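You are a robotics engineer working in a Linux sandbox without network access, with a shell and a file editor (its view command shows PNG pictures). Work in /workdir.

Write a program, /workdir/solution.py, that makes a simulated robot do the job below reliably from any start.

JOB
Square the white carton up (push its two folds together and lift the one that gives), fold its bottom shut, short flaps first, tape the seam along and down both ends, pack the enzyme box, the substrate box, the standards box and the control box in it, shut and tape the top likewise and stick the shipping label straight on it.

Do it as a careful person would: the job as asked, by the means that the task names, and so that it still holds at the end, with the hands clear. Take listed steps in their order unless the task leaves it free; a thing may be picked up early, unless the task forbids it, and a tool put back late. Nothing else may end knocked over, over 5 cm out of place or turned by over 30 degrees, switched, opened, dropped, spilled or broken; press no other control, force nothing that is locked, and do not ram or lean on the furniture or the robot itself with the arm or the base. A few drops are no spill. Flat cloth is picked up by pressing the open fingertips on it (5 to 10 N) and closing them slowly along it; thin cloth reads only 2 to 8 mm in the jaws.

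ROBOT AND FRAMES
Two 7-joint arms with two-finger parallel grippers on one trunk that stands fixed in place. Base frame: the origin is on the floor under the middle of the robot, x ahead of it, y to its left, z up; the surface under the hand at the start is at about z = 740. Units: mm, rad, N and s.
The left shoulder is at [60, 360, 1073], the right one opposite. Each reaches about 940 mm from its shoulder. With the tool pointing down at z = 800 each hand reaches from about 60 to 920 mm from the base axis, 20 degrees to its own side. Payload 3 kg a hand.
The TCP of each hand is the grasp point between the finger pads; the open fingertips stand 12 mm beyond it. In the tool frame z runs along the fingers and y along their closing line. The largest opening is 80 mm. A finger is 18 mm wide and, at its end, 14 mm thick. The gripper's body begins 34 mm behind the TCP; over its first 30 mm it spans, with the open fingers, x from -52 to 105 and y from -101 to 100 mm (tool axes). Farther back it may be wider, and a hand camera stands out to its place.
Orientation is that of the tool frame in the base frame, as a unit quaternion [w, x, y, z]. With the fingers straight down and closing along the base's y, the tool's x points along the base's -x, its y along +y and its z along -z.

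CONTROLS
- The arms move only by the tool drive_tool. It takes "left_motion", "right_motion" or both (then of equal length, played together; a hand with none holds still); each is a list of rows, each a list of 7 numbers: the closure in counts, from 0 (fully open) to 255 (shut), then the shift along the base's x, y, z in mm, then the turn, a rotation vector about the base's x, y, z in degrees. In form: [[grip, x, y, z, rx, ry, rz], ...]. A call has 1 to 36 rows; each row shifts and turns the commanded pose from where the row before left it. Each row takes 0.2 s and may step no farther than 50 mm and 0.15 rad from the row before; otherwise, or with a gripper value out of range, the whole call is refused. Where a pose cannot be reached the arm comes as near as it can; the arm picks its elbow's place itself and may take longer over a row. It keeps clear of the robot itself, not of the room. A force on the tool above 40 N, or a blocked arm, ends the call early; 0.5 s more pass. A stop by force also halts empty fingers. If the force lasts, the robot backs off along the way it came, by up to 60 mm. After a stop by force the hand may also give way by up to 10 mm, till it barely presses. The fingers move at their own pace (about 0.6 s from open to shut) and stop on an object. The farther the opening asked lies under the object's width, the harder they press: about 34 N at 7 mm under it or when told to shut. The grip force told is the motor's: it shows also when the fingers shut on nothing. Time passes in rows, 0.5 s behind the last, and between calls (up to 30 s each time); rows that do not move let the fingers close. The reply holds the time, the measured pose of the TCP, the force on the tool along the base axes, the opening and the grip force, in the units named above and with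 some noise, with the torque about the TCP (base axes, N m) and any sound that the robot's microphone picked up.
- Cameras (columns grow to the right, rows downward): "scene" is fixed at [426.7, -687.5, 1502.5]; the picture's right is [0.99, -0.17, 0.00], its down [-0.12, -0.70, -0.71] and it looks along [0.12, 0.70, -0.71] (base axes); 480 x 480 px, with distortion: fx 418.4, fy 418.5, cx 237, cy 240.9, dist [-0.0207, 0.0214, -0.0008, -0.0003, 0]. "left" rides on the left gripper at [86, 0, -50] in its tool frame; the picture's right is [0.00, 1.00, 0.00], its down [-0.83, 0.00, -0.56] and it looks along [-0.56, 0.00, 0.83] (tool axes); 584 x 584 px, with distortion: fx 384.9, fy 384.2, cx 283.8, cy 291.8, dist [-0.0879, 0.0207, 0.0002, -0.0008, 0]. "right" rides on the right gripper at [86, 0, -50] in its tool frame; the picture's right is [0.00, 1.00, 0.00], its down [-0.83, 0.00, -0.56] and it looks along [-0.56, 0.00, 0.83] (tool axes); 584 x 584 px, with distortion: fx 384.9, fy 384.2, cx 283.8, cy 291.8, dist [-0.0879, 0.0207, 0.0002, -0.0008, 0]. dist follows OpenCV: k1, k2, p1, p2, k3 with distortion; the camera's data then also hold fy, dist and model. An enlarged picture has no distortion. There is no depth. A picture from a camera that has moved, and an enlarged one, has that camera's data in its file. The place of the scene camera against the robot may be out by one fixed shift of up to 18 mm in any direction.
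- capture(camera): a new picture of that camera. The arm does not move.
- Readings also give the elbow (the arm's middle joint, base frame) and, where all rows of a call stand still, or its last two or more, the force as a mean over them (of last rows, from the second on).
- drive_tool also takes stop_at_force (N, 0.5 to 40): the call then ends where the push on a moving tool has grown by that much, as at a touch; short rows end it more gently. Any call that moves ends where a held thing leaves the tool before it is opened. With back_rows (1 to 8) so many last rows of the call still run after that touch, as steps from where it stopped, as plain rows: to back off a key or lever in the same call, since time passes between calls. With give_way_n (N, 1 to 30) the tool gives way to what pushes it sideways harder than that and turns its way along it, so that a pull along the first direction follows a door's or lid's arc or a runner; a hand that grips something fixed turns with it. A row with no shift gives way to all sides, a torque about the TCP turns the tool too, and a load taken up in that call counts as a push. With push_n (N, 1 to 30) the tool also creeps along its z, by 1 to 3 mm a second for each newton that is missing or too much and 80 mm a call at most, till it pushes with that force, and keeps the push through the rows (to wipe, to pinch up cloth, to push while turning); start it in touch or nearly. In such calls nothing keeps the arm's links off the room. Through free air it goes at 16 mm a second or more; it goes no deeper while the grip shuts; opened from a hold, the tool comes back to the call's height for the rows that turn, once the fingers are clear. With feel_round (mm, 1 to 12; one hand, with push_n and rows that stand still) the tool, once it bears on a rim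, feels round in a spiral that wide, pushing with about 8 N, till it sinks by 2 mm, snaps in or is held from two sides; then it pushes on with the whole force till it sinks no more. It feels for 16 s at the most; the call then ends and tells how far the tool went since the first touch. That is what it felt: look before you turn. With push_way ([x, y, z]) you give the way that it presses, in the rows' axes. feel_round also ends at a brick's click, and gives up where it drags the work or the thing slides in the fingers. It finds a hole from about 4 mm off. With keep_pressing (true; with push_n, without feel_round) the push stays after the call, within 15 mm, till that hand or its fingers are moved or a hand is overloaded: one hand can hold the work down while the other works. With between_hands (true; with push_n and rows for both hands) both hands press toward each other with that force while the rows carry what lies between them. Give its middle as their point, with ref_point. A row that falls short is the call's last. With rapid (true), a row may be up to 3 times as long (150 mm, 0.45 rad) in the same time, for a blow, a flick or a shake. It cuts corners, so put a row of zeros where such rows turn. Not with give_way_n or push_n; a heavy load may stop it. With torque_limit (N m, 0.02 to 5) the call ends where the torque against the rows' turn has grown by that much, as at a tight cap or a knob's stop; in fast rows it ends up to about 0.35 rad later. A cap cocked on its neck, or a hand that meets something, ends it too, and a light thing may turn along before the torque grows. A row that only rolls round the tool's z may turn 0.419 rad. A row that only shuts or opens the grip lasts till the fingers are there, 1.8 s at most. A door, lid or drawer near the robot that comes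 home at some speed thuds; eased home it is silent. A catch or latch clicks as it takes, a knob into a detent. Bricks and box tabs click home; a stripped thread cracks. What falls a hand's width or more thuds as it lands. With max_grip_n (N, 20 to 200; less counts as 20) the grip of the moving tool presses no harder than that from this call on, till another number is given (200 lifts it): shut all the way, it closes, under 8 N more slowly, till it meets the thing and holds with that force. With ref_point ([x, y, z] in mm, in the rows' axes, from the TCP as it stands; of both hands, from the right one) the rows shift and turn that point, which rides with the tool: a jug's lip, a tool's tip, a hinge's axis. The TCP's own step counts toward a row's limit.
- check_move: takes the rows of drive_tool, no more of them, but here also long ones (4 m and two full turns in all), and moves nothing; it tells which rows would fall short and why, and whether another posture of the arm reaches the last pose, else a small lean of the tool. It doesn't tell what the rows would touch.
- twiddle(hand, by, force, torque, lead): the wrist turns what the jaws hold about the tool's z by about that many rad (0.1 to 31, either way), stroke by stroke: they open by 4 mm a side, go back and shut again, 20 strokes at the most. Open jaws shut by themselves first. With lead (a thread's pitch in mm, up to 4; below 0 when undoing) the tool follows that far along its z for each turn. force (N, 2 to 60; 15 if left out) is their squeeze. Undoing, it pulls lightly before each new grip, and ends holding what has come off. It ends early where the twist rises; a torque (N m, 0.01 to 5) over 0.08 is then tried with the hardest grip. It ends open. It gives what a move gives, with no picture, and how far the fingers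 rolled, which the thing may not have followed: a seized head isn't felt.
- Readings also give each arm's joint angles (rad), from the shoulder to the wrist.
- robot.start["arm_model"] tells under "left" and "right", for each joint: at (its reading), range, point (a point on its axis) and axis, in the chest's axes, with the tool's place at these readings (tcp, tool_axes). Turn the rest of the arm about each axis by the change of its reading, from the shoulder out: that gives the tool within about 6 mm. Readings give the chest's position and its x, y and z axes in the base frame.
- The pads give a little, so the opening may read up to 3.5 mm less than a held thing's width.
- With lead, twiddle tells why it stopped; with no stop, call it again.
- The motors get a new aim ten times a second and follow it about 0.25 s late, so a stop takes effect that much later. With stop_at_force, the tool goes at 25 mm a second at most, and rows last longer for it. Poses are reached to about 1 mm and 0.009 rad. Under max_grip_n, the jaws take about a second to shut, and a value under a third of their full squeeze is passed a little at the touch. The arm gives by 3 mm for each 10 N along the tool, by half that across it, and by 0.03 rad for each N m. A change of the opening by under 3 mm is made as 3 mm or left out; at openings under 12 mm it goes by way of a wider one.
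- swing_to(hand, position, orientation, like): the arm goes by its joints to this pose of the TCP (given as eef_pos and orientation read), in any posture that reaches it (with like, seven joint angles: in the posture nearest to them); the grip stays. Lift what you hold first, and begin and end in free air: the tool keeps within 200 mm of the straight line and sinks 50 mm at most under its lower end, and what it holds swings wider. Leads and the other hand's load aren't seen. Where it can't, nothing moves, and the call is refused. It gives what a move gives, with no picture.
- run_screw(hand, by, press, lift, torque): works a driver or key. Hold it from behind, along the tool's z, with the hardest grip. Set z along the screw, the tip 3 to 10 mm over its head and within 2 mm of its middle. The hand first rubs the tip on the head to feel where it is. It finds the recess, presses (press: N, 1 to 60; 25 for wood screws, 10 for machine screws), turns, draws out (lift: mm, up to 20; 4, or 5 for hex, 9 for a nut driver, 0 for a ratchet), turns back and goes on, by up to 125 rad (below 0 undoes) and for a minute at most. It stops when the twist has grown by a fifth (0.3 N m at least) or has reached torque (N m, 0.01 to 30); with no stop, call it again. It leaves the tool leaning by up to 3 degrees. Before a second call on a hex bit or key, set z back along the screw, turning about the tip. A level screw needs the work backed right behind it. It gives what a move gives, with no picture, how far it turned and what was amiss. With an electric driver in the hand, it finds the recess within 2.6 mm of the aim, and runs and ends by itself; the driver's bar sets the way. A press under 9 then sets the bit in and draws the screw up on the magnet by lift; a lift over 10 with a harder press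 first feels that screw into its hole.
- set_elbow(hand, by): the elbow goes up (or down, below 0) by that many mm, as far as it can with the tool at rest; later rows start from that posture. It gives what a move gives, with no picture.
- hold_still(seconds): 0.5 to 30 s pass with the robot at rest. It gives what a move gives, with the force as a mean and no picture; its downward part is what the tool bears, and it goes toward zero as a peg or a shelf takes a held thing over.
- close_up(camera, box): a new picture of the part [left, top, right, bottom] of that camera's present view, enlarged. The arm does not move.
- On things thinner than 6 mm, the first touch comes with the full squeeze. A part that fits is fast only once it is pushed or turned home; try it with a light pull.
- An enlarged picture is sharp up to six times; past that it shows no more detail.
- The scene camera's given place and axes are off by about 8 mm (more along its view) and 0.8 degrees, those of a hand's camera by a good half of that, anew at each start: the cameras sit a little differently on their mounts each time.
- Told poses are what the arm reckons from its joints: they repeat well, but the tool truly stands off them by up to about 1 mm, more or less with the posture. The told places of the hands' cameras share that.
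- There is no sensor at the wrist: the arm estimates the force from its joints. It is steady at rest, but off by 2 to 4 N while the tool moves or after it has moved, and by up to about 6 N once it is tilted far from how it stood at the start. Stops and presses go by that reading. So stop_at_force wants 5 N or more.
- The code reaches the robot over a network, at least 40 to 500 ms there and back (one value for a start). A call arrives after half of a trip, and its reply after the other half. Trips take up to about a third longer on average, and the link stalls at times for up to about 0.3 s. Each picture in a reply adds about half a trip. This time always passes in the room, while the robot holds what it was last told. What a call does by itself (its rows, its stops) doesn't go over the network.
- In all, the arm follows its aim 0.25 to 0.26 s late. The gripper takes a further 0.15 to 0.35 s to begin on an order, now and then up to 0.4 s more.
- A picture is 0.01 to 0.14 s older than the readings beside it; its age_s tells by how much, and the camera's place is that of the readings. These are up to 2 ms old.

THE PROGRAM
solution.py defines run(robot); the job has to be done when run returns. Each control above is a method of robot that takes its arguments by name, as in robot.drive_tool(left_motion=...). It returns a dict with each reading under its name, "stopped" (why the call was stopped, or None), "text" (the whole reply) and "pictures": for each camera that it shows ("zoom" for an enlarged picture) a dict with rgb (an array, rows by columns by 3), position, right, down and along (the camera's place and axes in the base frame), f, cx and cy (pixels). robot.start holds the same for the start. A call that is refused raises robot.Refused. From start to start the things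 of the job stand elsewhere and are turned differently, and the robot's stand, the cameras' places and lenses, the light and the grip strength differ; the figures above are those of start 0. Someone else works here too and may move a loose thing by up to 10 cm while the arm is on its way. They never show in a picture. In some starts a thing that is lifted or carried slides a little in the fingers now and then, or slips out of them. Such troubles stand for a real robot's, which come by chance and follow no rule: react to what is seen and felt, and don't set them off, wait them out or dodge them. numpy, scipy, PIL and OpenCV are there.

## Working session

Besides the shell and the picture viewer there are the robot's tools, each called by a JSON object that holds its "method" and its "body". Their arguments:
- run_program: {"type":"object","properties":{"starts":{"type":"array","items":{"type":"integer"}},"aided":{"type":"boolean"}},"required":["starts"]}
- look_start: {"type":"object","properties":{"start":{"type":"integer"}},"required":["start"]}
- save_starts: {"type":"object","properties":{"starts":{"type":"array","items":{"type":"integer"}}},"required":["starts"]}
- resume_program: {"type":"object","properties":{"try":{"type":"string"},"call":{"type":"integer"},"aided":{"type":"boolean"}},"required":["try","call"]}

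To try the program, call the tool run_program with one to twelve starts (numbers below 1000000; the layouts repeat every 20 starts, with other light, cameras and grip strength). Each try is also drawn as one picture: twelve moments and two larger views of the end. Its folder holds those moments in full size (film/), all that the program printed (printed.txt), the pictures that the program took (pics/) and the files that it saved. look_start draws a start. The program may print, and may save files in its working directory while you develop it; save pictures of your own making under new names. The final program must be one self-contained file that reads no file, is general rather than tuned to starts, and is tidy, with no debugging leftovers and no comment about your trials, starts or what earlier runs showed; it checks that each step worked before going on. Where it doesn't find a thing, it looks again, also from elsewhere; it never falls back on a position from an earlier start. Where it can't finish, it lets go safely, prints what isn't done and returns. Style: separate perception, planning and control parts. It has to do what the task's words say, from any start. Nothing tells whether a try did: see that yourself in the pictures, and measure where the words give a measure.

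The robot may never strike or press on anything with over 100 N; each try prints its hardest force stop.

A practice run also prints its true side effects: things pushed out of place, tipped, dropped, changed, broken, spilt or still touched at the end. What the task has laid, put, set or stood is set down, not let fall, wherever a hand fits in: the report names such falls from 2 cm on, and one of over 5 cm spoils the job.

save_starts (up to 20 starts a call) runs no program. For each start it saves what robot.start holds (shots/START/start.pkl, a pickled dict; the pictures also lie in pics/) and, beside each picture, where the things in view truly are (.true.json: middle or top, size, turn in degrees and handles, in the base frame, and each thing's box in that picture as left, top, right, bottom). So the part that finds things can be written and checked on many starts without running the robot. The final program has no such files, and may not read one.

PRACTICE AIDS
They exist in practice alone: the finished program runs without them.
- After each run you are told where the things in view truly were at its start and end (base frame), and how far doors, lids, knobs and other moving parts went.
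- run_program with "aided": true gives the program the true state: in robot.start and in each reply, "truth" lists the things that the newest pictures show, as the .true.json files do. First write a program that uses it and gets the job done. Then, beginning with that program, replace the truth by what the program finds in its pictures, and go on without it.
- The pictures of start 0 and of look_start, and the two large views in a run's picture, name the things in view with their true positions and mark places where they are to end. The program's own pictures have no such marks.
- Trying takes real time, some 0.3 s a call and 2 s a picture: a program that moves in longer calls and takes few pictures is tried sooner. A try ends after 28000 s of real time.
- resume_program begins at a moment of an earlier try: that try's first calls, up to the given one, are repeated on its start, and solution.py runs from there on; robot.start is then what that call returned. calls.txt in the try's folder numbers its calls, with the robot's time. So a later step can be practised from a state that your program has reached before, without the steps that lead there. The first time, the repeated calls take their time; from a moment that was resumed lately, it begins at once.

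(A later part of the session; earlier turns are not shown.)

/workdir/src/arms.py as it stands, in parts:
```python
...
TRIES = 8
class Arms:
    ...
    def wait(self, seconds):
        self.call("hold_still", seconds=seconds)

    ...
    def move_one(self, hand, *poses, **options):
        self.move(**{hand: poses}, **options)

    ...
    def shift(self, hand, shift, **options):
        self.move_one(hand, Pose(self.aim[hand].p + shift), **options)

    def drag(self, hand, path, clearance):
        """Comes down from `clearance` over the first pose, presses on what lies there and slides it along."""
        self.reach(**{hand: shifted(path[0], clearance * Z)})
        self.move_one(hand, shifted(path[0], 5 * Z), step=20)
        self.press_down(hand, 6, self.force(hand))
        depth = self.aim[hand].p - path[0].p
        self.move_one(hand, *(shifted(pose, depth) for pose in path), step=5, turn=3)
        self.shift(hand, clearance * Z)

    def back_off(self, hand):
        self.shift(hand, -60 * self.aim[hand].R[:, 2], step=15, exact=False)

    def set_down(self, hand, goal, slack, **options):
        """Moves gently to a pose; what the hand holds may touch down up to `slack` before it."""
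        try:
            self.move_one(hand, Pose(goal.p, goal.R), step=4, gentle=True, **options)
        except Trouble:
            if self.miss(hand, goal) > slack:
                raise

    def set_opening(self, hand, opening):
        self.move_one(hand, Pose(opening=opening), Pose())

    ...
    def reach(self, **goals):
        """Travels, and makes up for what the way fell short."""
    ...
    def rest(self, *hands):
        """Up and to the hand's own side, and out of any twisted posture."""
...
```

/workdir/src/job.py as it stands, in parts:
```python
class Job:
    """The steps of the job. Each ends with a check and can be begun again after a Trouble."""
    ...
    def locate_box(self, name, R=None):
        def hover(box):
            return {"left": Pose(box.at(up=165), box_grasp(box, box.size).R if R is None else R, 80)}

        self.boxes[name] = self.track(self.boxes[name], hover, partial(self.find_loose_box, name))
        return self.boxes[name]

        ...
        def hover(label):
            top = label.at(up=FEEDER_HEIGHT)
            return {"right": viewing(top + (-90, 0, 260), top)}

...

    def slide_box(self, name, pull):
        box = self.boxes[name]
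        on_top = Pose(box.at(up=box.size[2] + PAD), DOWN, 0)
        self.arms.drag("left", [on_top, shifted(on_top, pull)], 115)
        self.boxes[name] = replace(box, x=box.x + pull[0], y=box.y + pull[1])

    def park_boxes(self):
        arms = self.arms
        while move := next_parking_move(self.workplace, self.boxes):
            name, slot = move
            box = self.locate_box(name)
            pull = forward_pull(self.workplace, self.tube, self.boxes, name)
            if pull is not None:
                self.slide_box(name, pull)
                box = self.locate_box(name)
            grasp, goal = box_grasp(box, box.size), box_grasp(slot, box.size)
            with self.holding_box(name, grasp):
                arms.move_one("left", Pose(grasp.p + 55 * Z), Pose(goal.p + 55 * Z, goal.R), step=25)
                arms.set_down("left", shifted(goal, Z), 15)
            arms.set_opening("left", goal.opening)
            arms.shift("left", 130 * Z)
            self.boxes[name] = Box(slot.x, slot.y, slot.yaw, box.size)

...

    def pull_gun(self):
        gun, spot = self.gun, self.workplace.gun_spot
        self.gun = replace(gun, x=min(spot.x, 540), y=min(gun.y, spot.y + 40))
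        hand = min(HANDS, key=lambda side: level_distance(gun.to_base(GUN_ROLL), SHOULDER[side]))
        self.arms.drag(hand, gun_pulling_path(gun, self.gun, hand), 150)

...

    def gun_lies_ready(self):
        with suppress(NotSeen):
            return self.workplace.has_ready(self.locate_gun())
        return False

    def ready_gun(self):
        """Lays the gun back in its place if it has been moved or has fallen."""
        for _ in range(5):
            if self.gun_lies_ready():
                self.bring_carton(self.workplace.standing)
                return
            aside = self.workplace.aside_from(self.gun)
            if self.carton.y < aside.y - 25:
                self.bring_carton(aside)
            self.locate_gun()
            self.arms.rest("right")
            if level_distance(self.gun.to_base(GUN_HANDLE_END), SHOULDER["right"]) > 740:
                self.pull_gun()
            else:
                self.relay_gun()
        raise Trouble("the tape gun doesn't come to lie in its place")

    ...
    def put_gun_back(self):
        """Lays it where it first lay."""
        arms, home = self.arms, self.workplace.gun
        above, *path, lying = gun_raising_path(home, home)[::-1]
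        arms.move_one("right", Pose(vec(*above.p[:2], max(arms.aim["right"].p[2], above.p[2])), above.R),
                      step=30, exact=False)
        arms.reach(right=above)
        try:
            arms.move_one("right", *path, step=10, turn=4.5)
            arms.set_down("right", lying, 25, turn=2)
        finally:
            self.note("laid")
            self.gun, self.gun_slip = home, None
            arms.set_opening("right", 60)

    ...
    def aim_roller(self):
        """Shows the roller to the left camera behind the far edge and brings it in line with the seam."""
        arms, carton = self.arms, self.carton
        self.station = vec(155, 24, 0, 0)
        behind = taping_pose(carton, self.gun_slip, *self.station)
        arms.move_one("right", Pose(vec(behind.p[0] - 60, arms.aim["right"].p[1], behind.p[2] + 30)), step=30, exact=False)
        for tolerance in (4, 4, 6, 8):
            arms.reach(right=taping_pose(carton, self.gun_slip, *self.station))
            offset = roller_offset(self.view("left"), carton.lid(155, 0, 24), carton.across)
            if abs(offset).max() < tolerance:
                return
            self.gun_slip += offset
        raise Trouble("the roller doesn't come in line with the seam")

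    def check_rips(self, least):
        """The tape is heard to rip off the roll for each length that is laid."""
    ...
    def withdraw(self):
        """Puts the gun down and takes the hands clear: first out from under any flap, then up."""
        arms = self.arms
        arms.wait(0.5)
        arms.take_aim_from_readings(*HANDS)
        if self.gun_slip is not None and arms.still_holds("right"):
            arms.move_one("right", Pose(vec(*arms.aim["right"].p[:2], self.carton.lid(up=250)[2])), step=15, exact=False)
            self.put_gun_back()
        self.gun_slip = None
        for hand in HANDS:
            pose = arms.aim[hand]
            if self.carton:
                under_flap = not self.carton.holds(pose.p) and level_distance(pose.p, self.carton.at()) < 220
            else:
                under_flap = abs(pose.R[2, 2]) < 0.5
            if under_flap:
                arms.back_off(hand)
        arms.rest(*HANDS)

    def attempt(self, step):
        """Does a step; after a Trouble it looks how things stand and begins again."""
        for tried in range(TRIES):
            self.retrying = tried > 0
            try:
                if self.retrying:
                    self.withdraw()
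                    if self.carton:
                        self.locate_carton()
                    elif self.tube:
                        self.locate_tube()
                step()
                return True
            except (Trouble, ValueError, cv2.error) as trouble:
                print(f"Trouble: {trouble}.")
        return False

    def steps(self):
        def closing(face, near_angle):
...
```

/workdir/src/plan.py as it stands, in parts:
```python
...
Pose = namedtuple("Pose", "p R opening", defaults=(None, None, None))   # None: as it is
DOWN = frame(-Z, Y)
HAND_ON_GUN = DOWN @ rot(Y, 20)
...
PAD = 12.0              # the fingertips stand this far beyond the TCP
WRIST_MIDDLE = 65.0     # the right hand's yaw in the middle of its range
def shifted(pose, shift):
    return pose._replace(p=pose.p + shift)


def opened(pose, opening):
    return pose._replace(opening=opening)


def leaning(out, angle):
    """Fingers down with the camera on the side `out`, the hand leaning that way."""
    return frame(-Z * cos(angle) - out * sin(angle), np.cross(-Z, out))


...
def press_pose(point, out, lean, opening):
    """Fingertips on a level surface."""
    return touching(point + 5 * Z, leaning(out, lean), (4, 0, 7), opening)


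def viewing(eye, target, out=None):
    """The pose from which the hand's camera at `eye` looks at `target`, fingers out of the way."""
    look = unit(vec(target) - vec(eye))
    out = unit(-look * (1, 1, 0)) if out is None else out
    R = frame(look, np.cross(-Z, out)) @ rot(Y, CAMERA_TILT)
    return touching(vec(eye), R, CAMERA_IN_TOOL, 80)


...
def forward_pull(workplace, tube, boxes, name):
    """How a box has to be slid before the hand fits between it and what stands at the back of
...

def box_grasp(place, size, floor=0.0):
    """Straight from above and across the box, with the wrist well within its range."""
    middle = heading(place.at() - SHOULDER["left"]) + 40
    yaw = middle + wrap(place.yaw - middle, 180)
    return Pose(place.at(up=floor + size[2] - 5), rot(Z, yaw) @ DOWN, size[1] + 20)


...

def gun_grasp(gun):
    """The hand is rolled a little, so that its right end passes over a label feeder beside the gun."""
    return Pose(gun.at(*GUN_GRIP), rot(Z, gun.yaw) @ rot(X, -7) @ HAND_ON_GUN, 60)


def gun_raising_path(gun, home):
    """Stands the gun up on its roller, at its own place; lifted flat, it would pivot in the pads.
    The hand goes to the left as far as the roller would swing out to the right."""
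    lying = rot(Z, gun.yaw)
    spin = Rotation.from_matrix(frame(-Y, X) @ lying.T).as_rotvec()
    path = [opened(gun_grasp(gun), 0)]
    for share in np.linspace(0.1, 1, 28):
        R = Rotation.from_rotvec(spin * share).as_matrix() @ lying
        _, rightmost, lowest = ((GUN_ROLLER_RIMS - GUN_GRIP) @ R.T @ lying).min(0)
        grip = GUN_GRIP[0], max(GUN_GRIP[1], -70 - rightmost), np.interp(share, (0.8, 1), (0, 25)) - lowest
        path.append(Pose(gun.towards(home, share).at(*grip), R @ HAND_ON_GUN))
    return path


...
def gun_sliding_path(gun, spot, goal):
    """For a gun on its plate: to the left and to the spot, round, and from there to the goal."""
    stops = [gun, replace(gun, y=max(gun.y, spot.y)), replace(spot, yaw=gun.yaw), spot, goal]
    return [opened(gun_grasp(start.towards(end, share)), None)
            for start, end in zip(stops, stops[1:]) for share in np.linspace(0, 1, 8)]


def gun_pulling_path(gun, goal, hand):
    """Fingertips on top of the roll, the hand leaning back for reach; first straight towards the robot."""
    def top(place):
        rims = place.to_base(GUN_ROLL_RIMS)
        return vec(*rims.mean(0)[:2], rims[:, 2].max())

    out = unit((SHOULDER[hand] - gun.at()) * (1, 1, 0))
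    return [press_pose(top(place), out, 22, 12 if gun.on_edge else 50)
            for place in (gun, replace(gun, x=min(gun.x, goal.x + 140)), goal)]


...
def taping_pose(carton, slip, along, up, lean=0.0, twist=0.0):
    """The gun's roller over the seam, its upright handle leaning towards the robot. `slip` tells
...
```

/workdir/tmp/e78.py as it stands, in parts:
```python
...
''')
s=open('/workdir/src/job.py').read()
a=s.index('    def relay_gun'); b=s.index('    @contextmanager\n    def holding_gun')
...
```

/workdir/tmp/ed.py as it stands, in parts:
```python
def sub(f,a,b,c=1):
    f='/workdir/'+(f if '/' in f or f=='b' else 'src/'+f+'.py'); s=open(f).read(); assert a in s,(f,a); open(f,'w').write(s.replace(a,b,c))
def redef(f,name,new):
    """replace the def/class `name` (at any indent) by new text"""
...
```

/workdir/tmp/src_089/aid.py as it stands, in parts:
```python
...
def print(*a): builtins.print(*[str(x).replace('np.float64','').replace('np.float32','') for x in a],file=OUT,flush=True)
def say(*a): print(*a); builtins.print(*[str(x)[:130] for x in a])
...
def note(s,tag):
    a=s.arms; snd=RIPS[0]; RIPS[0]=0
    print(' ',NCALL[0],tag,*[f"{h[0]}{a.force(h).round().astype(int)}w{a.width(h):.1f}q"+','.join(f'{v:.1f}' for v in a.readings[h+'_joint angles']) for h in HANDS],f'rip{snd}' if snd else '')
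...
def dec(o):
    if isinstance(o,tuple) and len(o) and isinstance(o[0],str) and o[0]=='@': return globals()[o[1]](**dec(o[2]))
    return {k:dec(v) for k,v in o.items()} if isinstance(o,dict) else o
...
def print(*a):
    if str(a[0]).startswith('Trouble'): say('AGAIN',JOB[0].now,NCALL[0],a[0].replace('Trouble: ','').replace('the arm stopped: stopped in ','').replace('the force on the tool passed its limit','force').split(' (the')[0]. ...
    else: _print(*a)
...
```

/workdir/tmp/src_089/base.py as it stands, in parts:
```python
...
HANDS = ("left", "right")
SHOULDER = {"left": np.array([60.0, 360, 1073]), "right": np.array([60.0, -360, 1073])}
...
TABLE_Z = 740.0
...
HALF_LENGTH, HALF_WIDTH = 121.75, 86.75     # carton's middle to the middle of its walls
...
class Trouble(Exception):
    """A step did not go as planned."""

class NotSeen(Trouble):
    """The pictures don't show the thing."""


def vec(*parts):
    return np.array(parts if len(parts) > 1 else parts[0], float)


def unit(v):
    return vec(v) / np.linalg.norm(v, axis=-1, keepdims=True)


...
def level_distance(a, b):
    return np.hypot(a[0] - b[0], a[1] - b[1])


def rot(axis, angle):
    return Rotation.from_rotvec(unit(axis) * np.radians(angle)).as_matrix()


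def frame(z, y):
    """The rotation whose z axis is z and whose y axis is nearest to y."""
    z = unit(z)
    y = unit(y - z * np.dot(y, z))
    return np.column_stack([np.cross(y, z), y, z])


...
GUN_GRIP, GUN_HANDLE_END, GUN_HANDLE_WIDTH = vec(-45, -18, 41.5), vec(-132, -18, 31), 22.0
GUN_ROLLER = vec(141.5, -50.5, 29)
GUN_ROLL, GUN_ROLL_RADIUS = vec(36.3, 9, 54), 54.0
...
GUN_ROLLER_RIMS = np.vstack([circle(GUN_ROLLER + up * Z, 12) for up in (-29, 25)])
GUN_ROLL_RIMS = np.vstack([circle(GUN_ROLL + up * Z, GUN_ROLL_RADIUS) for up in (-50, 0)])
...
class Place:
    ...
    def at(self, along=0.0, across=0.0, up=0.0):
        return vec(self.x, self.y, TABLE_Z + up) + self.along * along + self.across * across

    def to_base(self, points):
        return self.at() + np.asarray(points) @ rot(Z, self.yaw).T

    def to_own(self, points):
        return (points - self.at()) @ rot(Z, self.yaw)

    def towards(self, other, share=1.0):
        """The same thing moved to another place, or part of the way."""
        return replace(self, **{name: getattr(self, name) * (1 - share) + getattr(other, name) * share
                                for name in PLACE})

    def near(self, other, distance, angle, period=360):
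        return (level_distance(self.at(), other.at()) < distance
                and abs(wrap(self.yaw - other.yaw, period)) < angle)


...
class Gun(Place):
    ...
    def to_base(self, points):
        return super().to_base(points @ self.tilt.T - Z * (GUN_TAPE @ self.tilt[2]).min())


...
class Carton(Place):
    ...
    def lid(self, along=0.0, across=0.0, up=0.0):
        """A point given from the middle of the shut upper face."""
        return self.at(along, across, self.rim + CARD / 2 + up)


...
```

```bash
cd /workdir && cp -r src tmp/src_090 && cat tmp/ed.py && python3 - <<'E'
exec(open('/workdir/tmp/ed.py').read())
sub('base','''class NotSeen(Trouble):
    """The pictures don't show the thing."""
''','''class NotSeen(Trouble):
    """The pictures don't show the thing."""


class Hopeless(Trouble):
    """Trying again would only do harm."""
''')
sub('plan','''def gun_grasp(gun):
    """The hand is rolled a little, so that its right end passes over a label feeder beside the gun."""
    return Pose(gun.at(*GUN_GRIP), ''','''def gun_grasp(gun, grip=GUN_GRIP):
    """The hand is rolled a little, so that its right end passes over a label feeder beside the gun."""
    return Pose(gun.at(*grip), ''')
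redef('plan','gun_raising_path','''def gun_raising_path(gun, home, grip=GUN_GRIP):
    """Stands the gun up on its roller, at its own place; lifted flat, it would pivot in the pads.
    The hand goes to the left as far as the roller would swing out to the right."""
    lying = rot(Z, gun.yaw)
    spin = Rotation.from_matrix(frame(-Y, X) @ lying.T).as_rotvec()
    path = [opened(gun_grasp(gun, grip), 0)]
    for share in np.linspace(0.1, 1, 28):
        R = Rotation.from_rotvec(spin * share).as_matrix() @ lying
        _, rightmost, lowest = ((GUN_ROLLER_RIMS - grip) @ R.T @ lying).min(0)
        point = grip[0], max(grip[1], -70 - rightmost), np.interp(share, (0.8, 1), (0, 25)) - lowest
        path.append(Pose(gun.towards(home, share).at(*point), R @ HAND_ON_GUN))
    return path
''')
redef('plan','gun_pulling_path','''def gun_pulling_stops(gun, spot):
    """The places through which a far gun is fetched: first straight towards the robot."""
    goal = replace(gun, x=min(spot.x, 540), y=min(gun.y, spot.y + 40))
    return gun, replace(gun, x=min(gun.x, goal.x + 140)), goal


def gun_pulling_path(stops, hand):
    """Fingertips on top of the roll, the hand leaning back for reach."""
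    def top(gun):
        rims = gun.to_base(GUN_ROLL_RIMS)
        return vec(*rims.mean(0)[:2], rims[:, 2].max())

    out = unit((SHOULDER[hand] - stops[0].at()) * (1, 1, 0))
    return [press_pose(top(gun), out, 22, 12 if gun.on_edge else 50) for gun in stops]


def gun_towing_path(stops):
    """Holding the roller by its ends, if that stands up towards the robot: pulled by its roll,
    the gun would then only rock. None if it lies otherwise."""
    if stops[0].to_base(GUN_ROLLER)[2] > TABLE_Z + 100 and abs(stops[0].yaw) > 115:
        return [Pose(gun.to_base(GUN_ROLLER - 2 * Z), leaning(gun.along, 25)) for gun in stops]
    return None
''')
sub('plan','''def box_grasp(place, size, floor=0.0):''','''def sideways_pull(carton, box):
    """How a box has to be slid before the hand fits beside the open carton; None if it needn't be."""
    along, across, _ = carton.to_own(box.at())
    lacking = HALF_WIDTH + 175 - across
    return (lacking + 25) * carton.across if abs(along) < HALF_LENGTH + 150 and across > 0 and lacking > 0 else None


def box_sliding_path(box, pull, lean):
    """Shut fingertips on the box. A leaning hand reaches under a flap."""
    out = unit(pull) if lean else -X
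    on_top = press_pose(box.at(up=box.size[2]) + 4 * out, out, lean, 0)
    return [on_top, shifted(on_top, pull)]


def box_grasp(place, size):''')
sub('plan','place.at(up=floor + size[2] - 5)','place.at(up=size[2] - 5)')
sub('arms','''        """Comes down from `clearance` over the first pose, presses on what lies there and slides it along."""
        self.reach(**{hand: shifted(path[0], clearance * Z)})
''','''        """Comes from `clearance` behind the first pose, presses on what lies there and slides it along."""
        self.reach(**{hand: shifted(path[0], -clearance * path[0].R[:, 2])})
''')
sub('job','''        def hover(box):
            return {"left": Pose(box.at(up=165), box_grasp(box, box.size).R if R is None else R, 80)}
''','''        def hover(box):
            if self.carton and sideways_pull(self.carton, box) is not None:
                return {"left": viewing(box.at(up=300) + 170 * self.carton.across, box.at())}
            return {"left": Pose(box.at(up=165), box_grasp(box, box.size).R if R is None else R, 80)}
''')
sub('job','''    def slide_box(self, name, pull):
        box = self.boxes[name]
        on_top = Pose(box.at(up=box.size[2] + PAD), DOWN, 0)
        self.arms.drag("left", [on_top, shifted(on_top, pull)], 115)
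        self.boxes[name] = replace(box, x=box.x + pull[0], y=box.y + pull[1])
''','''    def slide_box(self, name, pull, lean=0):
        if pull is not None:
            box = self.boxes[name]
            self.arms.drag("left", box_sliding_path(box, pull, lean), 200 if lean else 115)
            self.boxes[name] = replace(box, x=box.x + pull[0], y=box.y + pull[1])
            self.locate_box(name)
''')
sub('job','''            box = self.locate_box(name)
            pull = forward_pull(self.workplace, self.tube, self.boxes, name)
            if pull is not None:
                self.slide_box(name, pull)
                box = self.locate_box(name)
''','''            self.locate_box(name)
            if self.carton:
                self.slide_box(name, sideways_pull(self.carton, self.boxes[name]), 35)
            self.slide_box(name, forward_pull(self.workplace, self.tube, self.boxes, name))
            box = self.boxes[name]
''')
s=open('/workdir/src/job.py').read()
a=s.index('    def pull_gun(self):'); b=s.index('    def gun_lies_ready')
s=s[:a]+'''    def lead_gun(self, hand, path, opening):
        """Grips the lying gun in the first pose and lets it go in the last."""
        arms, (grasp, *path) = self.arms, path
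        above = Pose(vec(*grasp.p[:2], TABLE_Z + 290), grasp.R, opening)
        arms.move_one(hand, Pose(R=rot(Z, WRIST_MIDDLE) @ DOWN), above, exact=False)
        arms.reach(**{hand: above})
        arms.move_one(hand, shifted(grasp, 12 * Z), gentle=True)
        arms.set_down(hand, grasp, 7)
        arms.set_opening(hand, 0)
        self.note("relay")
        try:
            arms.move_one(hand, *path, step=15, turn=5, exact=False)
            self.note("relaid")
        finally:
            arms.set_opening(hand, max(opening, 70))
            arms.back_off(hand)

    def pull_gun(self):
        stops = gun_pulling_stops(self.gun, self.workplace.gun_spot)
        hand = min(HANDS, key=lambda side: level_distance(self.gun.to_base(GUN_ROLL), SHOULDER[side]))
        if towing := gun_towing_path(stops):
            self.lead_gun(hand, towing, 80)
        else:
            self.arms.drag(hand, gun_pulling_path(stops, hand), 150)
        self.gun = stops[-1]

    def relay_gun(self):
        gun, spot, home = self.gun, self.workplace.gun_spot, self.workplace.gun
        if gun.rest == "plate" and abs(gun.yaw) < 115:
            goal, path = home, gun_sliding_path(gun, spot, home)
        else:
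            goal, path = spot, (gun_tipping_path if gun.on_edge else gun_relaying_path)(gun, spot)
        self.lead_gun("right", path, 60)
        self.gun = goal

'''+s[b:]
open('/workdir/src/job.py','w').write(s)
sub('job','''        for _ in range(5):
            if self.gun_lies_ready():''','''        for _ in range(TRIES):
            if self.gun_lies_ready():''')
sub('job','raise Trouble("the tape gun doesn\'t come to lie in its place")','raise Hopeless("the tape gun doesn\'t come to lie in its place")')
sub('job','''        """Lays it where it first lay."""
        arms, home = self.arms, self.workplace.gun
        above, *path, lying = gun_raising_path(home, home)[::-1]
        arms.move_one("right", Pose(vec(*above.p[:2], max(arms.aim["right"].p[2], above.p[2])), above.R),
                      step=30, exact=False)
        arms.reach(right=above)
''','''        """Lays it where it first lay. How early it touches down tells how far it has slid in the pads."""
        arms, home = self.arms, self.workplace.gun
        above = shifted(gun_raising_path(home, home)[-1], 80 * Z)
        standing = shifted(above, -103 * Z)
        arms.move_one("right", shifted(above, max(arms.aim["right"].p[2] - above.p[2], 0) * Z), step=30, exact=False)
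        arms.reach(right=above)
        arms.set_down("right", standing, 110)
        slid = arms.aim["right"].p[2] - standing.p[2]
        self.note(f"slid {slid:.0f}")
        *path, lying = gun_raising_path(home, home, GUN_GRIP - slid * X)[::-1]
''')
sub('job','''            self.gun_slip += offset
''','''            self.gun_slip += offset
            if self.gun_slip[1] < -25:
                break
''')
sub('job','self.carton.lid(up=250)[2]','self.carton.lid(up=290)[2]')
sub('job','''                print(f"Trouble: {trouble}.")
''','''                print(f"Trouble: {trouble}.")
                if isinstance(trouble, Hopeless):
                    break
''')
E
grep -n "def find_gun" -B32 -A36 src/see.py; grep -n "floor" src/job.py src/plan.py
```

```text
def sub(f,a,b,c=1):
    f='/workdir/'+(f if '/' in f or f=='b' else 'src/'+f+'.py'); s=open(f).read(); assert a in s,(f,a); open(f,'w').write(s.replace(a,b,c))
def redef(f,name,new):
    """replace the def/class `name` (at any indent) by new text"""
    import re
    f='/workdir/src/'+f+'.py'; L=open(f).read().split('\n')
    i=next(k for k,l in enumerate(L) if re.match(r'\s*(def|class) '+name+r'\b',l)); ind=len(L[i])-len(L[i].lstrip())
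    j=i+1
    while j<len(L) and (not L[j].strip() or len(L[j])-len(L[j].lstrip())>ind): j+=1
    while not L[j-1].strip(): j-=1
    L[i:j]=new.strip('\n').split('\n'); open(f,'w').write('\n'.join(L))
454-        return extents(np.clip(view.project(candidate.to_base(part)), 0, view.unhidden.shape[::-1]))
455-
456-    names = (*PLACE, "rock") if gun.on_edge and len(views) > 1 else PLACE
457-    for reach, scale in ((70, 8), (30, 4), (15, 1.5)):
458-        shapes = []
459-        for view, (part, colour) in itertools.product(views, gun_parts(gun.rest)):
460-            patches = [extents(patch) for patch in view.patches(colour)]
461-            misses = [abs(patch - expected(view, part, gun)).mean() for patch in patches]
462-            if min(misses, default=reach) < reach and view.shows(gun.to_base(part)).mean() > 0.4:
463-                shapes.append((view, part, patches[np.argmin(misses)]))
464-        if shapes:
465-            gun = adjust(gun, names, lambda candidate: np.concatenate(
466-                [expected(view, part, candidate) - patch for view, part, patch in shapes]), scale)
467-    return gun
468-
469-
470-def gun_agreement(views, gun):
471-    """How well the colours round the gun agree with those that it would have: 1 at best."""
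472-    common = either = np.zeros(2)
473-    for view in views:
474-        drawn = np.zeros_like(view.unhidden)
475-        parts = [(GUN_HANDLE, 1), (GUN_TAPE if gun.on_edge else GUN_ROLL_RIMS, 2), (GUN_ROLLER_RIMS, 2)]
476-        from_hub_side = (view.eye - gun.to_base(GUN_ROLL)) @ rot(Z, gun.yaw) @ gun.tilt @ Z > 0
477-        parts += [(GUN_HUB, 1)] if from_hub_side else [(GUN_HUB - 50 * Z, 1), (GUN_PLATE, 0)]
478-        for part, number in parts + [(GUN_HANDLE, 1)] * (gun.rest == "tape"):
479-            cv2.fillConvexPoly(drawn, cv2.convexHull(view.project(gun.to_base(part)).astype(np.int32)), number)
480-        near = (cv2.dilate(drawn, np.ones((25, 25))) > 0) & (view.unhidden > 0)
481-        expected, seen = drawn[near] == [[1], [2]], vec([view.coloured(colour)[near] for colour in ("gun", "tape")]) > 0
482-        common, either = common + (expected & seen).sum(1), either + (expected | seen).sum(1)
483-    return (common / (either + 1)).mean()
484-
485-
486:def find_gun(views, allowed):
487-    """The tape gun, whichever way up."""
488-    for rests, least in ((["plate"], 0.7), (GUN_RESTS, 0.5)):
489-        guns = [fit_gun(views, match_gun(views, allowed, rest)) for rest in rests]
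490-        STAT['box'] = {g.rest: round(gun_agreement(views, g), 2) for g in guns}
491-        gun = max(guns, key=partial(gun_agreement, views))
492-        if gun_agreement(views, gun) > least:
493-            return replace(gun, yaw=wrap(gun.yaw))
494-    raise NotSeen("the tape gun isn't to be seen")
495-
496-
497-def roller_offset(view, roller, across):
498-    """How far to the left of and above its expected place the gun's roller is; nought if it isn't seen."""
499-    grid = np.moveaxis(np.mgrid[-70:71, -45:36], 0, -1)
500-    tape = sample(view.coloured("tape"), view.project(roller + grid @ vec(across, Z))).astype(np.float32)
501-    # Its lower half, with a margin beside and under it that has another colour.
502-    inside = np.pad(np.ones((49, 15), np.float32), ((7, 7), (6, 0)))
503-    score = cv2.matchTemplate(tape, inside / inside.sum() - (1 - inside) / (1 - inside).sum(), cv2.TM_CCORR)
504-    STAT['support'] = score.max()
505-    return (grid[np.unravel_index(score.argmax(), score.shape)] + (31, 18)) * (score.max() > 0.5)
506-
507-
508-# ---- checking the work ----
509-
510-def tape_cover(views, carton):
511-    """The share that tape covers of the seam, and of its line down the far and the near wall.
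512-    Glare may hide its colour in one view, so any view that faces it counts."""
513-    downs = np.linspace(-10, -42, 17)
514-    lines = [(Z, [carton.lid(along) for along in np.linspace(-112, 112, 57)])]
515-    lines += [(end * carton.along, [carton.lid(end * 124, 0, up) for up in downs]) for end in (1, -1)]
516-    shares = []
517-    for normal, points in lines:
518-        band = vec(points)[:, None] + np.outer((-8, 0, 8), carton.across)
519-        shares.append(np.any([sample(view.coloured("tape"), view.project(band))
520-                              for view in views if (view.eye - points[0]) @ normal > 0], axis=0).mean())
521-    return shares
522-
src/plan.py:215:    floor: float = 0.0
src/plan.py:262:        return Pose(carton.at(6, berth.tcp_across, 2 + height + berth.floor), R)
```

```bash
cd /workdir && python3 - <<'E'
exec(open('/workdir/tmp/ed.py').read())
sub('plan','''    """Holding the roller by its ends, if that stands up towards the robot: pulled by its roll,
    the gun would then only rock. None if it lies otherwise."""
    if stops[0].to_base(GUN_ROLLER)[2] > TABLE_Z + 100 and abs(stops[0].yaw) > 115:
''','''    """Holding the roller by its ends, if that stands up ahead: pulled by its roll, the gun would
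    then only rock. None if it lies otherwise."""
    first, _, last = stops
    if first.to_base(GUN_ROLLER)[2] > TABLE_Z + 100 and first.along @ unit(last.at() - first.at()) > 0.4:
''')
E
cat > src/extra.py <<'E'

RNG=[None]; LEFT=[3]
_aim=Job.aim_roller; _back=Job.put_gun_back; _ready=Job.ready_gun
def drop(s,tag):
    a=s.arms; p=a.aim['right'].p
    with suppress(Trouble): a.set_opening('right',40)
    a.wait(1); a.set_opening('right',0); LEFT[0]-=1
    raise Trouble(f'drop {tag} {p.round()}')
def aim(s):
    a=s.arms
    if RNG[0] is None: RNG[0]=np.random.default_rng(int(a.robot.start['pictures']['scene']['rgb'].sum()))
    if not LEFT[0]: s.put_gun_back(); raise Hopeless('test over')
    r=RNG[0].uniform(-.25,1.15); behind=taping_pose(s.carton,s.gun_slip,155,24); here=a.aim['right']
    mid=vec(behind.p[0]-60,here.p[1],behind.p[2]+30)
    if r<0: a.shift('right',RNG[0].uniform(0,80)*Z)
    elif r<.4: a.move_one('right',Pose(here.p+(mid-here.p)*r/.4),step=30)
    else: a.move_one('right',Pose(mid),Pose(mid+(behind.p-mid)*min((r-.4)/.6,1),behind.R),step=30,exact=False)
    drop(s,round(r,2))
def ready(s):
    c=NCALL[0]; n=len(LOG)
    try: _ready(s)
    finally:
        g=[dec(e['got']) for e in LOG[n:] if e['fn']=='find_gun' and 'got' in e]; o=[]
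        for x in g:
            if not o or not x.near(o[-1],15,10): o.append(x)
        say(NCALL[0]-c,*[f'{x.x:.0f},{x.y:.0f},{x.yaw:.0f}{x.rest[:4]}' for x in o])
Job.aim_roller=aim; Job.ready_gun=ready
E
./b upto flip extra && python3 tmp/smoke.py
```

```text
Traceback (most recent call last):
  File "/workdir/tmp/smoke.py", line 39, in <module>
    r=Robot(); m.run(r); print('smoke ok',r.n)
               ~~~~~^^^
  File "/workdir/solution.py", line 2462, in run
    if not j.attempt(f): say('FAILED',n); return
           ~~~~~~~~~^^^
  File "/workdir/solution.py", line 2333, in attempt
    step()
    ~~~~^^
  File "/workdir/solution.py", line 2120, in tape_seam
    self.aim_roller()
    ~~~~~~~~~~~~~~~^^
  File "/workdir/solution.py", line 2479, in aim
    if RNG[0] is None: RNG[0]=np.random.default_rng(int(a.robot.start['pictures']['scene']['rgb'].sum()))
                                                        ~~~~~~~~~~~~~~~~~~~~~~~~~~~~~~~~~~^^^^^^^
TypeError: 'NoneType' object is not subscriptable
```

```bash
cd /workdir && ./b && python3 tmp/smoke.py && cat tmp/smoke.py | head -40 && ./b upto flip extra
```

```text
smoke ok 557
"""runs solution.py on an ideal fake robot with stubbed perception (catches name/shape errors)"""
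import os,sys,builtins,dis,types; os.makedirs('/tmp/smoke',exist_ok=True); os.chdir('/tmp/smoke')
G={'__name__':'sol'}; import types as _t; m=_t.ModuleType('sol'); sys.modules['sol']=m; G=vars(m); code=compile(open('/workdir/solution.py').read(),'/workdir/solution.py','exec'); exec(code,G)
def walk(c):
    for i in dis.get_instructions(c):
        if i.opname=='LOAD_GLOBAL' and i.argval not in G and not hasattr(builtins,i.argval): print('UNDEFINED',i.argval,c.co_name)
    for k in c.co_consts:
        if isinstance(k,types.CodeType): walk(k)
walk(code); G['FROM']=None; G['UPTO']=None
import numpy as np,inspect
from scipy.spatial.transform import Rotation as Ro
P=m.Place
class Robot:
    class Refused(Exception): pass
    def __init__(s): s.p={'left':np.array([500.,400,1030]),'right':np.array([400.,-40,1050])}; s.R={h:m.DOWN for h in s.p}; s.w={h:80 for h in s.p}; s.n=0; s.start=s.rep()
    def rep(s):
        s.n+=1; r={'time':0,'stopped':None,'heard':'rip rip snap','pictures':{c:None for c in('left','right','scene')}}
        for h in s.p: x,y,z,w=Ro.from_matrix(s.R[h]).as_quat(); r|={h+'_eef_pos':s.p[h].copy(),h+'_orientation':[w,x,y,z],h+'_grip_width':s.w[h],h+'_gripper_force':30,h+'_ft_force':[-s.n,0,s.n],h+'_torque':[0,0,0],h+'_joint angles':[0,0,0,2.2,0,1,0]}
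        return r
    def drive_tool(s,**k):
        for h in s.p:
            for row in k.get(h+'_motion',[]):
                assert np.linalg.norm(row[1:4])<=50 and np.linalg.norm(row[4:])<=8.59 and len(k[h+'_motion'])<=36
                s.p[h]=s.p[h]+row[1:4]; s.R[h]=Ro.from_rotvec(row[4:],degrees=True).as_matrix()@s.R[h]; w=80*(1-row[0]/255); F={f.function:f.frame.f_locals for f in inspect.stack(0)} if w==0 else {}
                s.w[h]=w if w else F['holding_box']['self'].boxes[F['holding_box']['name']].size[1]-1 if 'holding_box' in F else 22 if 'take_gun' in F else 3 if 'pinching_flap' in F else s.w[h]
        return s.rep()
    def swing_to(s,hand,position,orientation,**k): s.p[hand]=np.array(position); s.R[hand]=Ro.from_quat(np.roll(orientation,-1)).as_matrix(); return s.rep()
    def __getattr__(s,n): return lambda **k:s.rep()
class V:
    def __init__(s,*a): pass
    def remounted(s,a): return s
def job(): return next(f.frame.f_locals['self'] for f in inspect.stack(0) if isinstance(f.frame.f_locals.get('self'),m.Job))
B={'enzyme':(472,345,0),'substrate':(620,319,176),'standards':(834,297,85),'control':(542,499,8)}
def find_box(v,n,a,floor=0):
    j=job(); b=j.boxes.get(n) or m.Box(*B[n],m.BOX_SIZES[n])
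    return b
G.update(View=V,fit_mounts=lambda v:dict(left=0,right=0),find_table=lambda v:m.Table(400,550,P(790,0,0)),find_gun=lambda *a:m.Gun(664,-334,0),search_tube=lambda *a:m.Tube(581,90,-3),find_label=lambda *a:P(581,-517,18),find_box=find_box,find_tube=lambda v,g:g,find_carton=lambda v,g:g,tape_cover=lambda *a:[1,1,1],print_cover=lambda *a:1,roller_offset=lambda *a:np.zeros(2),label_lies_at=lambda *a:False)
if os.path.exists('/workdir/tmp/smoke_more.py'): exec(open('/workdir/tmp/smoke_more.py').read())
r=Robot(); m.run(r); print('smoke ok',r.n)
```

{"method": "run_program", "body": {"starts": [0,1,2,3,4,5,6,7,8,9,10,11], "aided": true}}

```text
start 0: the program ran to its end; ended at 1646 s after 644 calls; force stops 1, the hardest at 40 N; side effects: none; picture: runs/091_start0/film.png
truly, at the start (base frame, mm): white carton middle [517.0, 126.0, 742.0], turned -99.0 degrees; enzyme box middle [536.0, 389.0, 758.0], turned -134.0 degrees; white carton inside top [472.0, 133.0, 828.0], turned -99.0 degrees; substrate box middle [783.0, 308.0, 759.0], turned -80.0 degrees; standards box middle [631.0, 437.0, 757.0], turned -107.0 degrees; control box middle [706.0, 140.0, 756.0], turned -115.0 degrees; shipping label middle [565.0, -403.0, 815.0], turned -67.0 degrees; white carton back bottom flap middle [398.0, -28.0, 752.0], turned to 0.0 degrees (shut 90.0, open 0.0); white carton right bottom flap middle [397.0, -63.0, 745.0], turned to -0.0 degrees (shut 90.0, open 0.0); white carton back wall middle [491.0, -42.0, 752.0], turned to 178.0 degrees (shut 90.0, open 0.0); white carton right wall middle [486.0, -77.0, 745.0], turned to 2.0 degrees (shut 90.0, open 0.0); white carton back top flap middle [584.0, -56.0, 752.0], turned to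 0.0 degrees (shut 90.0, open 0.0); white carton right top flap middle [575.0, -90.0, 745.0], turned to -0.0 degrees (shut 90.0, open 0.0); white carton front bottom flap middle [424.0, 140.0, 742.0], turned to 0.0 degrees (shut 90.0, open 0.0); white carton left bottom flap middle [433.0, 174.0, 749.0], turned to 0.0 degrees (shut 90.0, open 0.0); white carton left wall middle [522.0, 161.0, 749.0], turned to 2.0 degrees (shut 90.0, open 0.0)
truly, at the end (base frame, mm): white carton middle [520.0, 244.0, 876.0], turned -180.0 degrees; enzyme box middle [571.0, 595.0, 758.0], turned -81.0 degrees; white carton inside top [520.0, 157.0, 921.0], turned -180.0 degrees; substrate box middle [486.0, 596.0, 759.0], turned -80.0 degrees; standards box middle [654.0, 596.0, 757.0], turned -80.0 degrees; shipping label middle [565.0, -403.0, 815.0], turned -67.0 degrees; label feeder middle [589.0, -393.0, 777.0], turned -67.0 degrees; blue tape gun middle [534.0, -236.0, 789.0], turned 166.0 degrees; white carton front bottom flap middle [520.0, 209.0, 953.0], turned to 53.2 degrees (shut 90.0, open 0.0); white carton right bottom flap middle [438.0, 155.0, 923.0], turned to 89.9 degrees (shut 90.0, open 0.0); white carton left bottom flap middle [596.0, 158.0, 923.0], turned to 90.0 degrees (shut 90.0, open 0.0); white carton back bottom flap middle [514.0, 105.0, 953.0], turned to 53.4 degrees (shut 90.0, open 0.0); white carton right wall middle [395.0, 157.0, 876.0], turned to 87.7 degrees (shut 90.0, open 0.0); white carton back top flap middle [514.0, 70.0, 783.0], turned to -0.5 degrees (shut 90.0, open 0.0); white carton left wall middle [639.0, 157.0, 876.0], turned to 87.7 degrees (shut 90.0, open 0.0); white carton back wall middle [514.0, 70.0, 876.0], turned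 to 92.3 degrees (shut 90.0, open 0.0)
truly, parts that move: white carton back bottom flap turns from 90 (shut) to 0 (open) degrees: 0 at the start, -86.4 to 90.3 on the way, 53.4 at the end; white carton right bottom flap turns from 90 (shut) to 0 (open) degrees: -0 at the start, -0 to 150.8 on the way, 89.9 at the end; white carton back wall turns from 90 (shut) to 0 (open) degrees: 178 at the start, 45 to 178 on the way, 92.3 at the end; white carton right wall turns from 90 (shut) to 0 (open) degrees: 2 at the start, 2 to 135 on the way, 87.7 at the end; white carton back top flap turns from 90 (shut) to 0 (open) degrees: 0 at the start, -0.6 to 3.9 on the way, -0.5 at the end; white carton right top flap turns from 90 (shut) to 0 (open) degrees: -0 at the start, -0 to -0 on the way, 0 at the end; white carton front bottom flap turns from 90 (shut) to 0 (open) degrees: 0 at the start, -86.1 to 90.3 on the way, 53.2 at the end; white carton left bottom flap turns from 90 (shut) to 0 (open) degrees: 0 at the start, 0 to 151.6 on the way, 90 at the end
AGAIN tape1 181 row 29 (right hand): the held thing left the tool
201 666,-18,-103roll 542,-76,-103roll 698,-106,2plat 680,-198,1plat
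AGAIN tape1 413 drop 0.17 [ 638. -213. 1049.].
  off 429 tape1 find_gun {'yaw': 2.8}
67 741,-206,168roll 542,-208,166roll
AGAIN tape1 492 row 7 (right hand): force at 40 N
19 541,-208,166roll
AGAIN tape1 522 row 7 (right hand): the force on the tool changed by as much as was asked
19 542,-208,166roll
AGAIN tape1 552 row 7 (right hand): the force on the tool changed by as much as was asked
19 542,-208,166roll
AGAIN tape1 583 row 7 (right hand): the force on the tool changed by as much as was asked
19 542,-208,166roll
AGAIN tape1 613 row 7 (right hand): the force on the tool changed by as much as was asked
19 542,-208,166roll
AGAIN tape1 643 row 7 (right hand): the force on the tool changed by as much as was asked
FAILED tape1

start 1: the program ran to its end; ended at 1687 s after 699 calls; force stops 1, the hardest at 40 N; side effects: none; picture: runs/091_start1/film.png
truly, at the start (base frame, mm): white carton middle [468.0, 221.0, 742.0], turned -98.0 degrees; enzyme box middle [671.0, 436.0, 758.0], turned 124.0 degrees; white carton inside top [424.0, 227.0, 828.0], turned -98.0 degrees; substrate box middle [463.0, 581.0, 759.0], turned 0.0 degrees; standards box middle [654.0, 558.0, 757.0], turned 118.0 degrees; control box middle [480.0, 407.0, 756.0], turned 175.0 degrees; shipping label middle [565.0, -347.0, 815.0], turned -78.0 degrees; leaflet middle [820.0, 100.0, 873.0], turned -102.0 degrees; white carton back top flap middle [538.0, 39.0, 752.0], turned to 0.0 degrees (shut 90.0, open 0.0); white carton back wall middle [445.0, 52.0, 752.0], turned to 178.0 degrees (shut 90.0, open 0.0); blue tape gun middle [486.0, -157.0, 769.0], turned -5.0 degrees; white carton front top flap middle [561.0, 208.0, 742.0], turned to 0.0 degrees (shut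 90.0, open 0.0); white carton left top flap middle [562.0, 243.0, 749.0], turned to 0.0 degrees (shut 90.0, open 0.0); white carton left bottom flap middle [383.0, 268.0, 749.0], turned to 0.0 degrees (shut 90.0, open 0.0); white carton left wall middle [473.0, 255.0, 749.0], turned to 2.0 degrees (shut 90.0, open 0.0); white carton back bottom flap middle [352.0, 65.0, 752.0], turned to 0.0 degrees (shut 90.0, open 0.0)
truly, at the end (base frame, mm): white carton middle [466.0, 279.0, 876.0], turned 180.0 degrees; enzyme box middle [547.0, 648.0, 758.0], turned 98.0 degrees; substrate box middle [464.0, 648.0, 759.0], turned 100.0 degrees; standards box middle [632.0, 648.0, 757.0], turned 99.0 degrees; control box middle [379.0, 649.0, 756.0], turned -79.0 degrees; shipping label middle [565.0, -347.0, 815.0], turned -79.0 degrees; blue tape gun middle [665.0, -234.0, 789.0], turned 146.0 degrees; label feeder middle [590.0, -342.0, 777.0], turned -79.0 degrees; white carton front bottom flap middle [466.0, 245.0, 953.0], turned to 53.1 degrees (shut 90.0, open 0.0); white carton left bottom flap middle [541.0, 194.0, 923.0], turned to 90.0 degrees (shut 90.0, open 0.0); white carton right bottom flap middle [383.0, 192.0, 924.0], turned to 89.6 degrees (shut 90.0, open 0.0); white carton back bottom flap middle [458.0, 141.0, 953.0], turned to 53.4 degrees (shut 90.0, open 0.0); white carton left wall middle [584.0, 192.0, 876.0], turned to 87.7 degrees (shut 90.0, open 0.0); white carton front top flap middle [466.0, 278.0, 783.0], turned to 2.1 degrees (shut 90.0, open 0.0); white carton right wall middle [340.0, 193.0, 876.0], turned to 87.7 degrees (shut 90.0, open 0.0); white carton back wall middle [458.0, 106.0, 876.0], turned to 92.3 degrees (shut 90.0,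 open 0.0)
truly, parts that move: white carton back top flap turns from 90 (shut) to 0 (open) degrees: 0 at the start, -0.8 to 3.2 on the way, -0.8 at the end; white carton back wall turns from 90 (shut) to 0 (open) degrees: 178 at the start, 45 to 178 on the way, 92.3 at the end; white carton front top flap turns from 90 (shut) to 0 (open) degrees: 0 at the start, -0.7 to 3.1 on the way, 2.1 at the end; white carton left top flap turns from 90 (shut) to 0 (open) degrees: 0 at the start, -0.5 to 0 on the way, -0.4 at the end; white carton left bottom flap turns from 90 (shut) to 0 (open) degrees: 0 at the start, 0 to 152 on the way, 90 at the end; white carton left wall turns from 90 (shut) to 0 (open) degrees: 2 at the start, 2 to 135 on the way, 87.7 at the end; white carton back bottom flap turns from 90 (shut) to 0 (open) degrees: 0 at the start, -85.9 to 90.3 on the way, 53.4 at the end; white carton front bottom flap turns from 90 (shut) to 0 (open) degrees: 0 at the start, -86.6 to 90.3 on the way, 53.1 at the end
AGAIN tape1 160 drop -0.24 [ 439. -171. 1028.].
100 397,-114,172roll 499,-74,-4plat 484,-158,-5plat
AGAIN tape1 292 drop 1.11 [ 647.   61. 1139.].
  off 326 tape1 find_gun {'x': 143.1, 'y': 13.0, 'yaw': -98.5}
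71 815,115,164tape
AGAIN tape1 375 row 8 (left hand): force at 40 N
  off 421 tape1 find_gun {'y': -5.0, 'yaw': -4.0}
144 798,113,162tape 777,49,159roll 796,110,163tape 477,-38,163tape 502,-87,-13plat 485,-159,-5plat
AGAIN tape1 553 drop 0.18 [ 507. -171. 1059.].
44 681,-211,147roll
AGAIN tape1 608 row 6 (right hand): the force on the tool changed by as much as was asked
19 681,-210,146roll
AGAIN tape1 638 row 5 (right hand): the force on the tool changed by as much as was asked
19 681,-210,146roll
AGAIN tape1 668 row 6 (right hand): the force on the tool changed by as much as was asked
19 681,-210,146roll
AGAIN tape1 698 row 6 (right hand): the force on the tool changed by as much as was asked
FAILED tape1

start 2: the program ran to its end; ended at 1190 s after 526 calls; force stops 0; side effects: none; picture: runs/091_start2/film.png
truly, at the start (base frame, mm): white carton middle [671.0, 225.0, 742.0], turned -87.0 degrees; enzyme box middle [654.0, 442.0, 758.0], turned 118.0 degrees; white carton inside top [626.0, 222.0, 828.0], turned -87.0 degrees; substrate box middle [657.0, 589.0, 759.0], turned 10.0 degrees; standards box middle [510.0, 508.0, 757.0], turned -178.0 degrees; control box middle [778.0, 455.0, 756.0], turned -38.0 degrees; shipping label middle [662.0, -315.0, 815.0], turned -112.0 degrees; white carton back wall middle [680.0, 55.0, 752.0], turned to 178.0 degrees (shut 90.0, open 0.0); white carton back bottom flap middle [587.0, 50.0, 752.0], turned to 0.0 degrees (shut 90.0, open 0.0); white carton right bottom flap middle [592.0, 15.0, 745.0], turned to -0.0 degrees (shut 90.0, open 0.0); blue tape gun middle [643.0, -131.0, 769.0], turned -3.0 degrees; white carton left bottom flap middle [579.0, 255.0, 749.0], turned to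 0.0 degrees (shut 90.0, open 0.0); white carton back top flap middle [774.0, 61.0, 752.0], turned to 0.0 degrees (shut 90.0, open 0.0); white carton right top flap middle [772.0, 25.0, 745.0], turned to -0.0 degrees (shut 90.0, open 0.0); white carton front bottom flap middle [577.0, 220.0, 742.0], turned to 0.0 degrees (shut 90.0, open 0.0); white carton left wall middle [669.0, 260.0, 749.0], turned to 2.0 degrees (shut 90.0, open 0.0)
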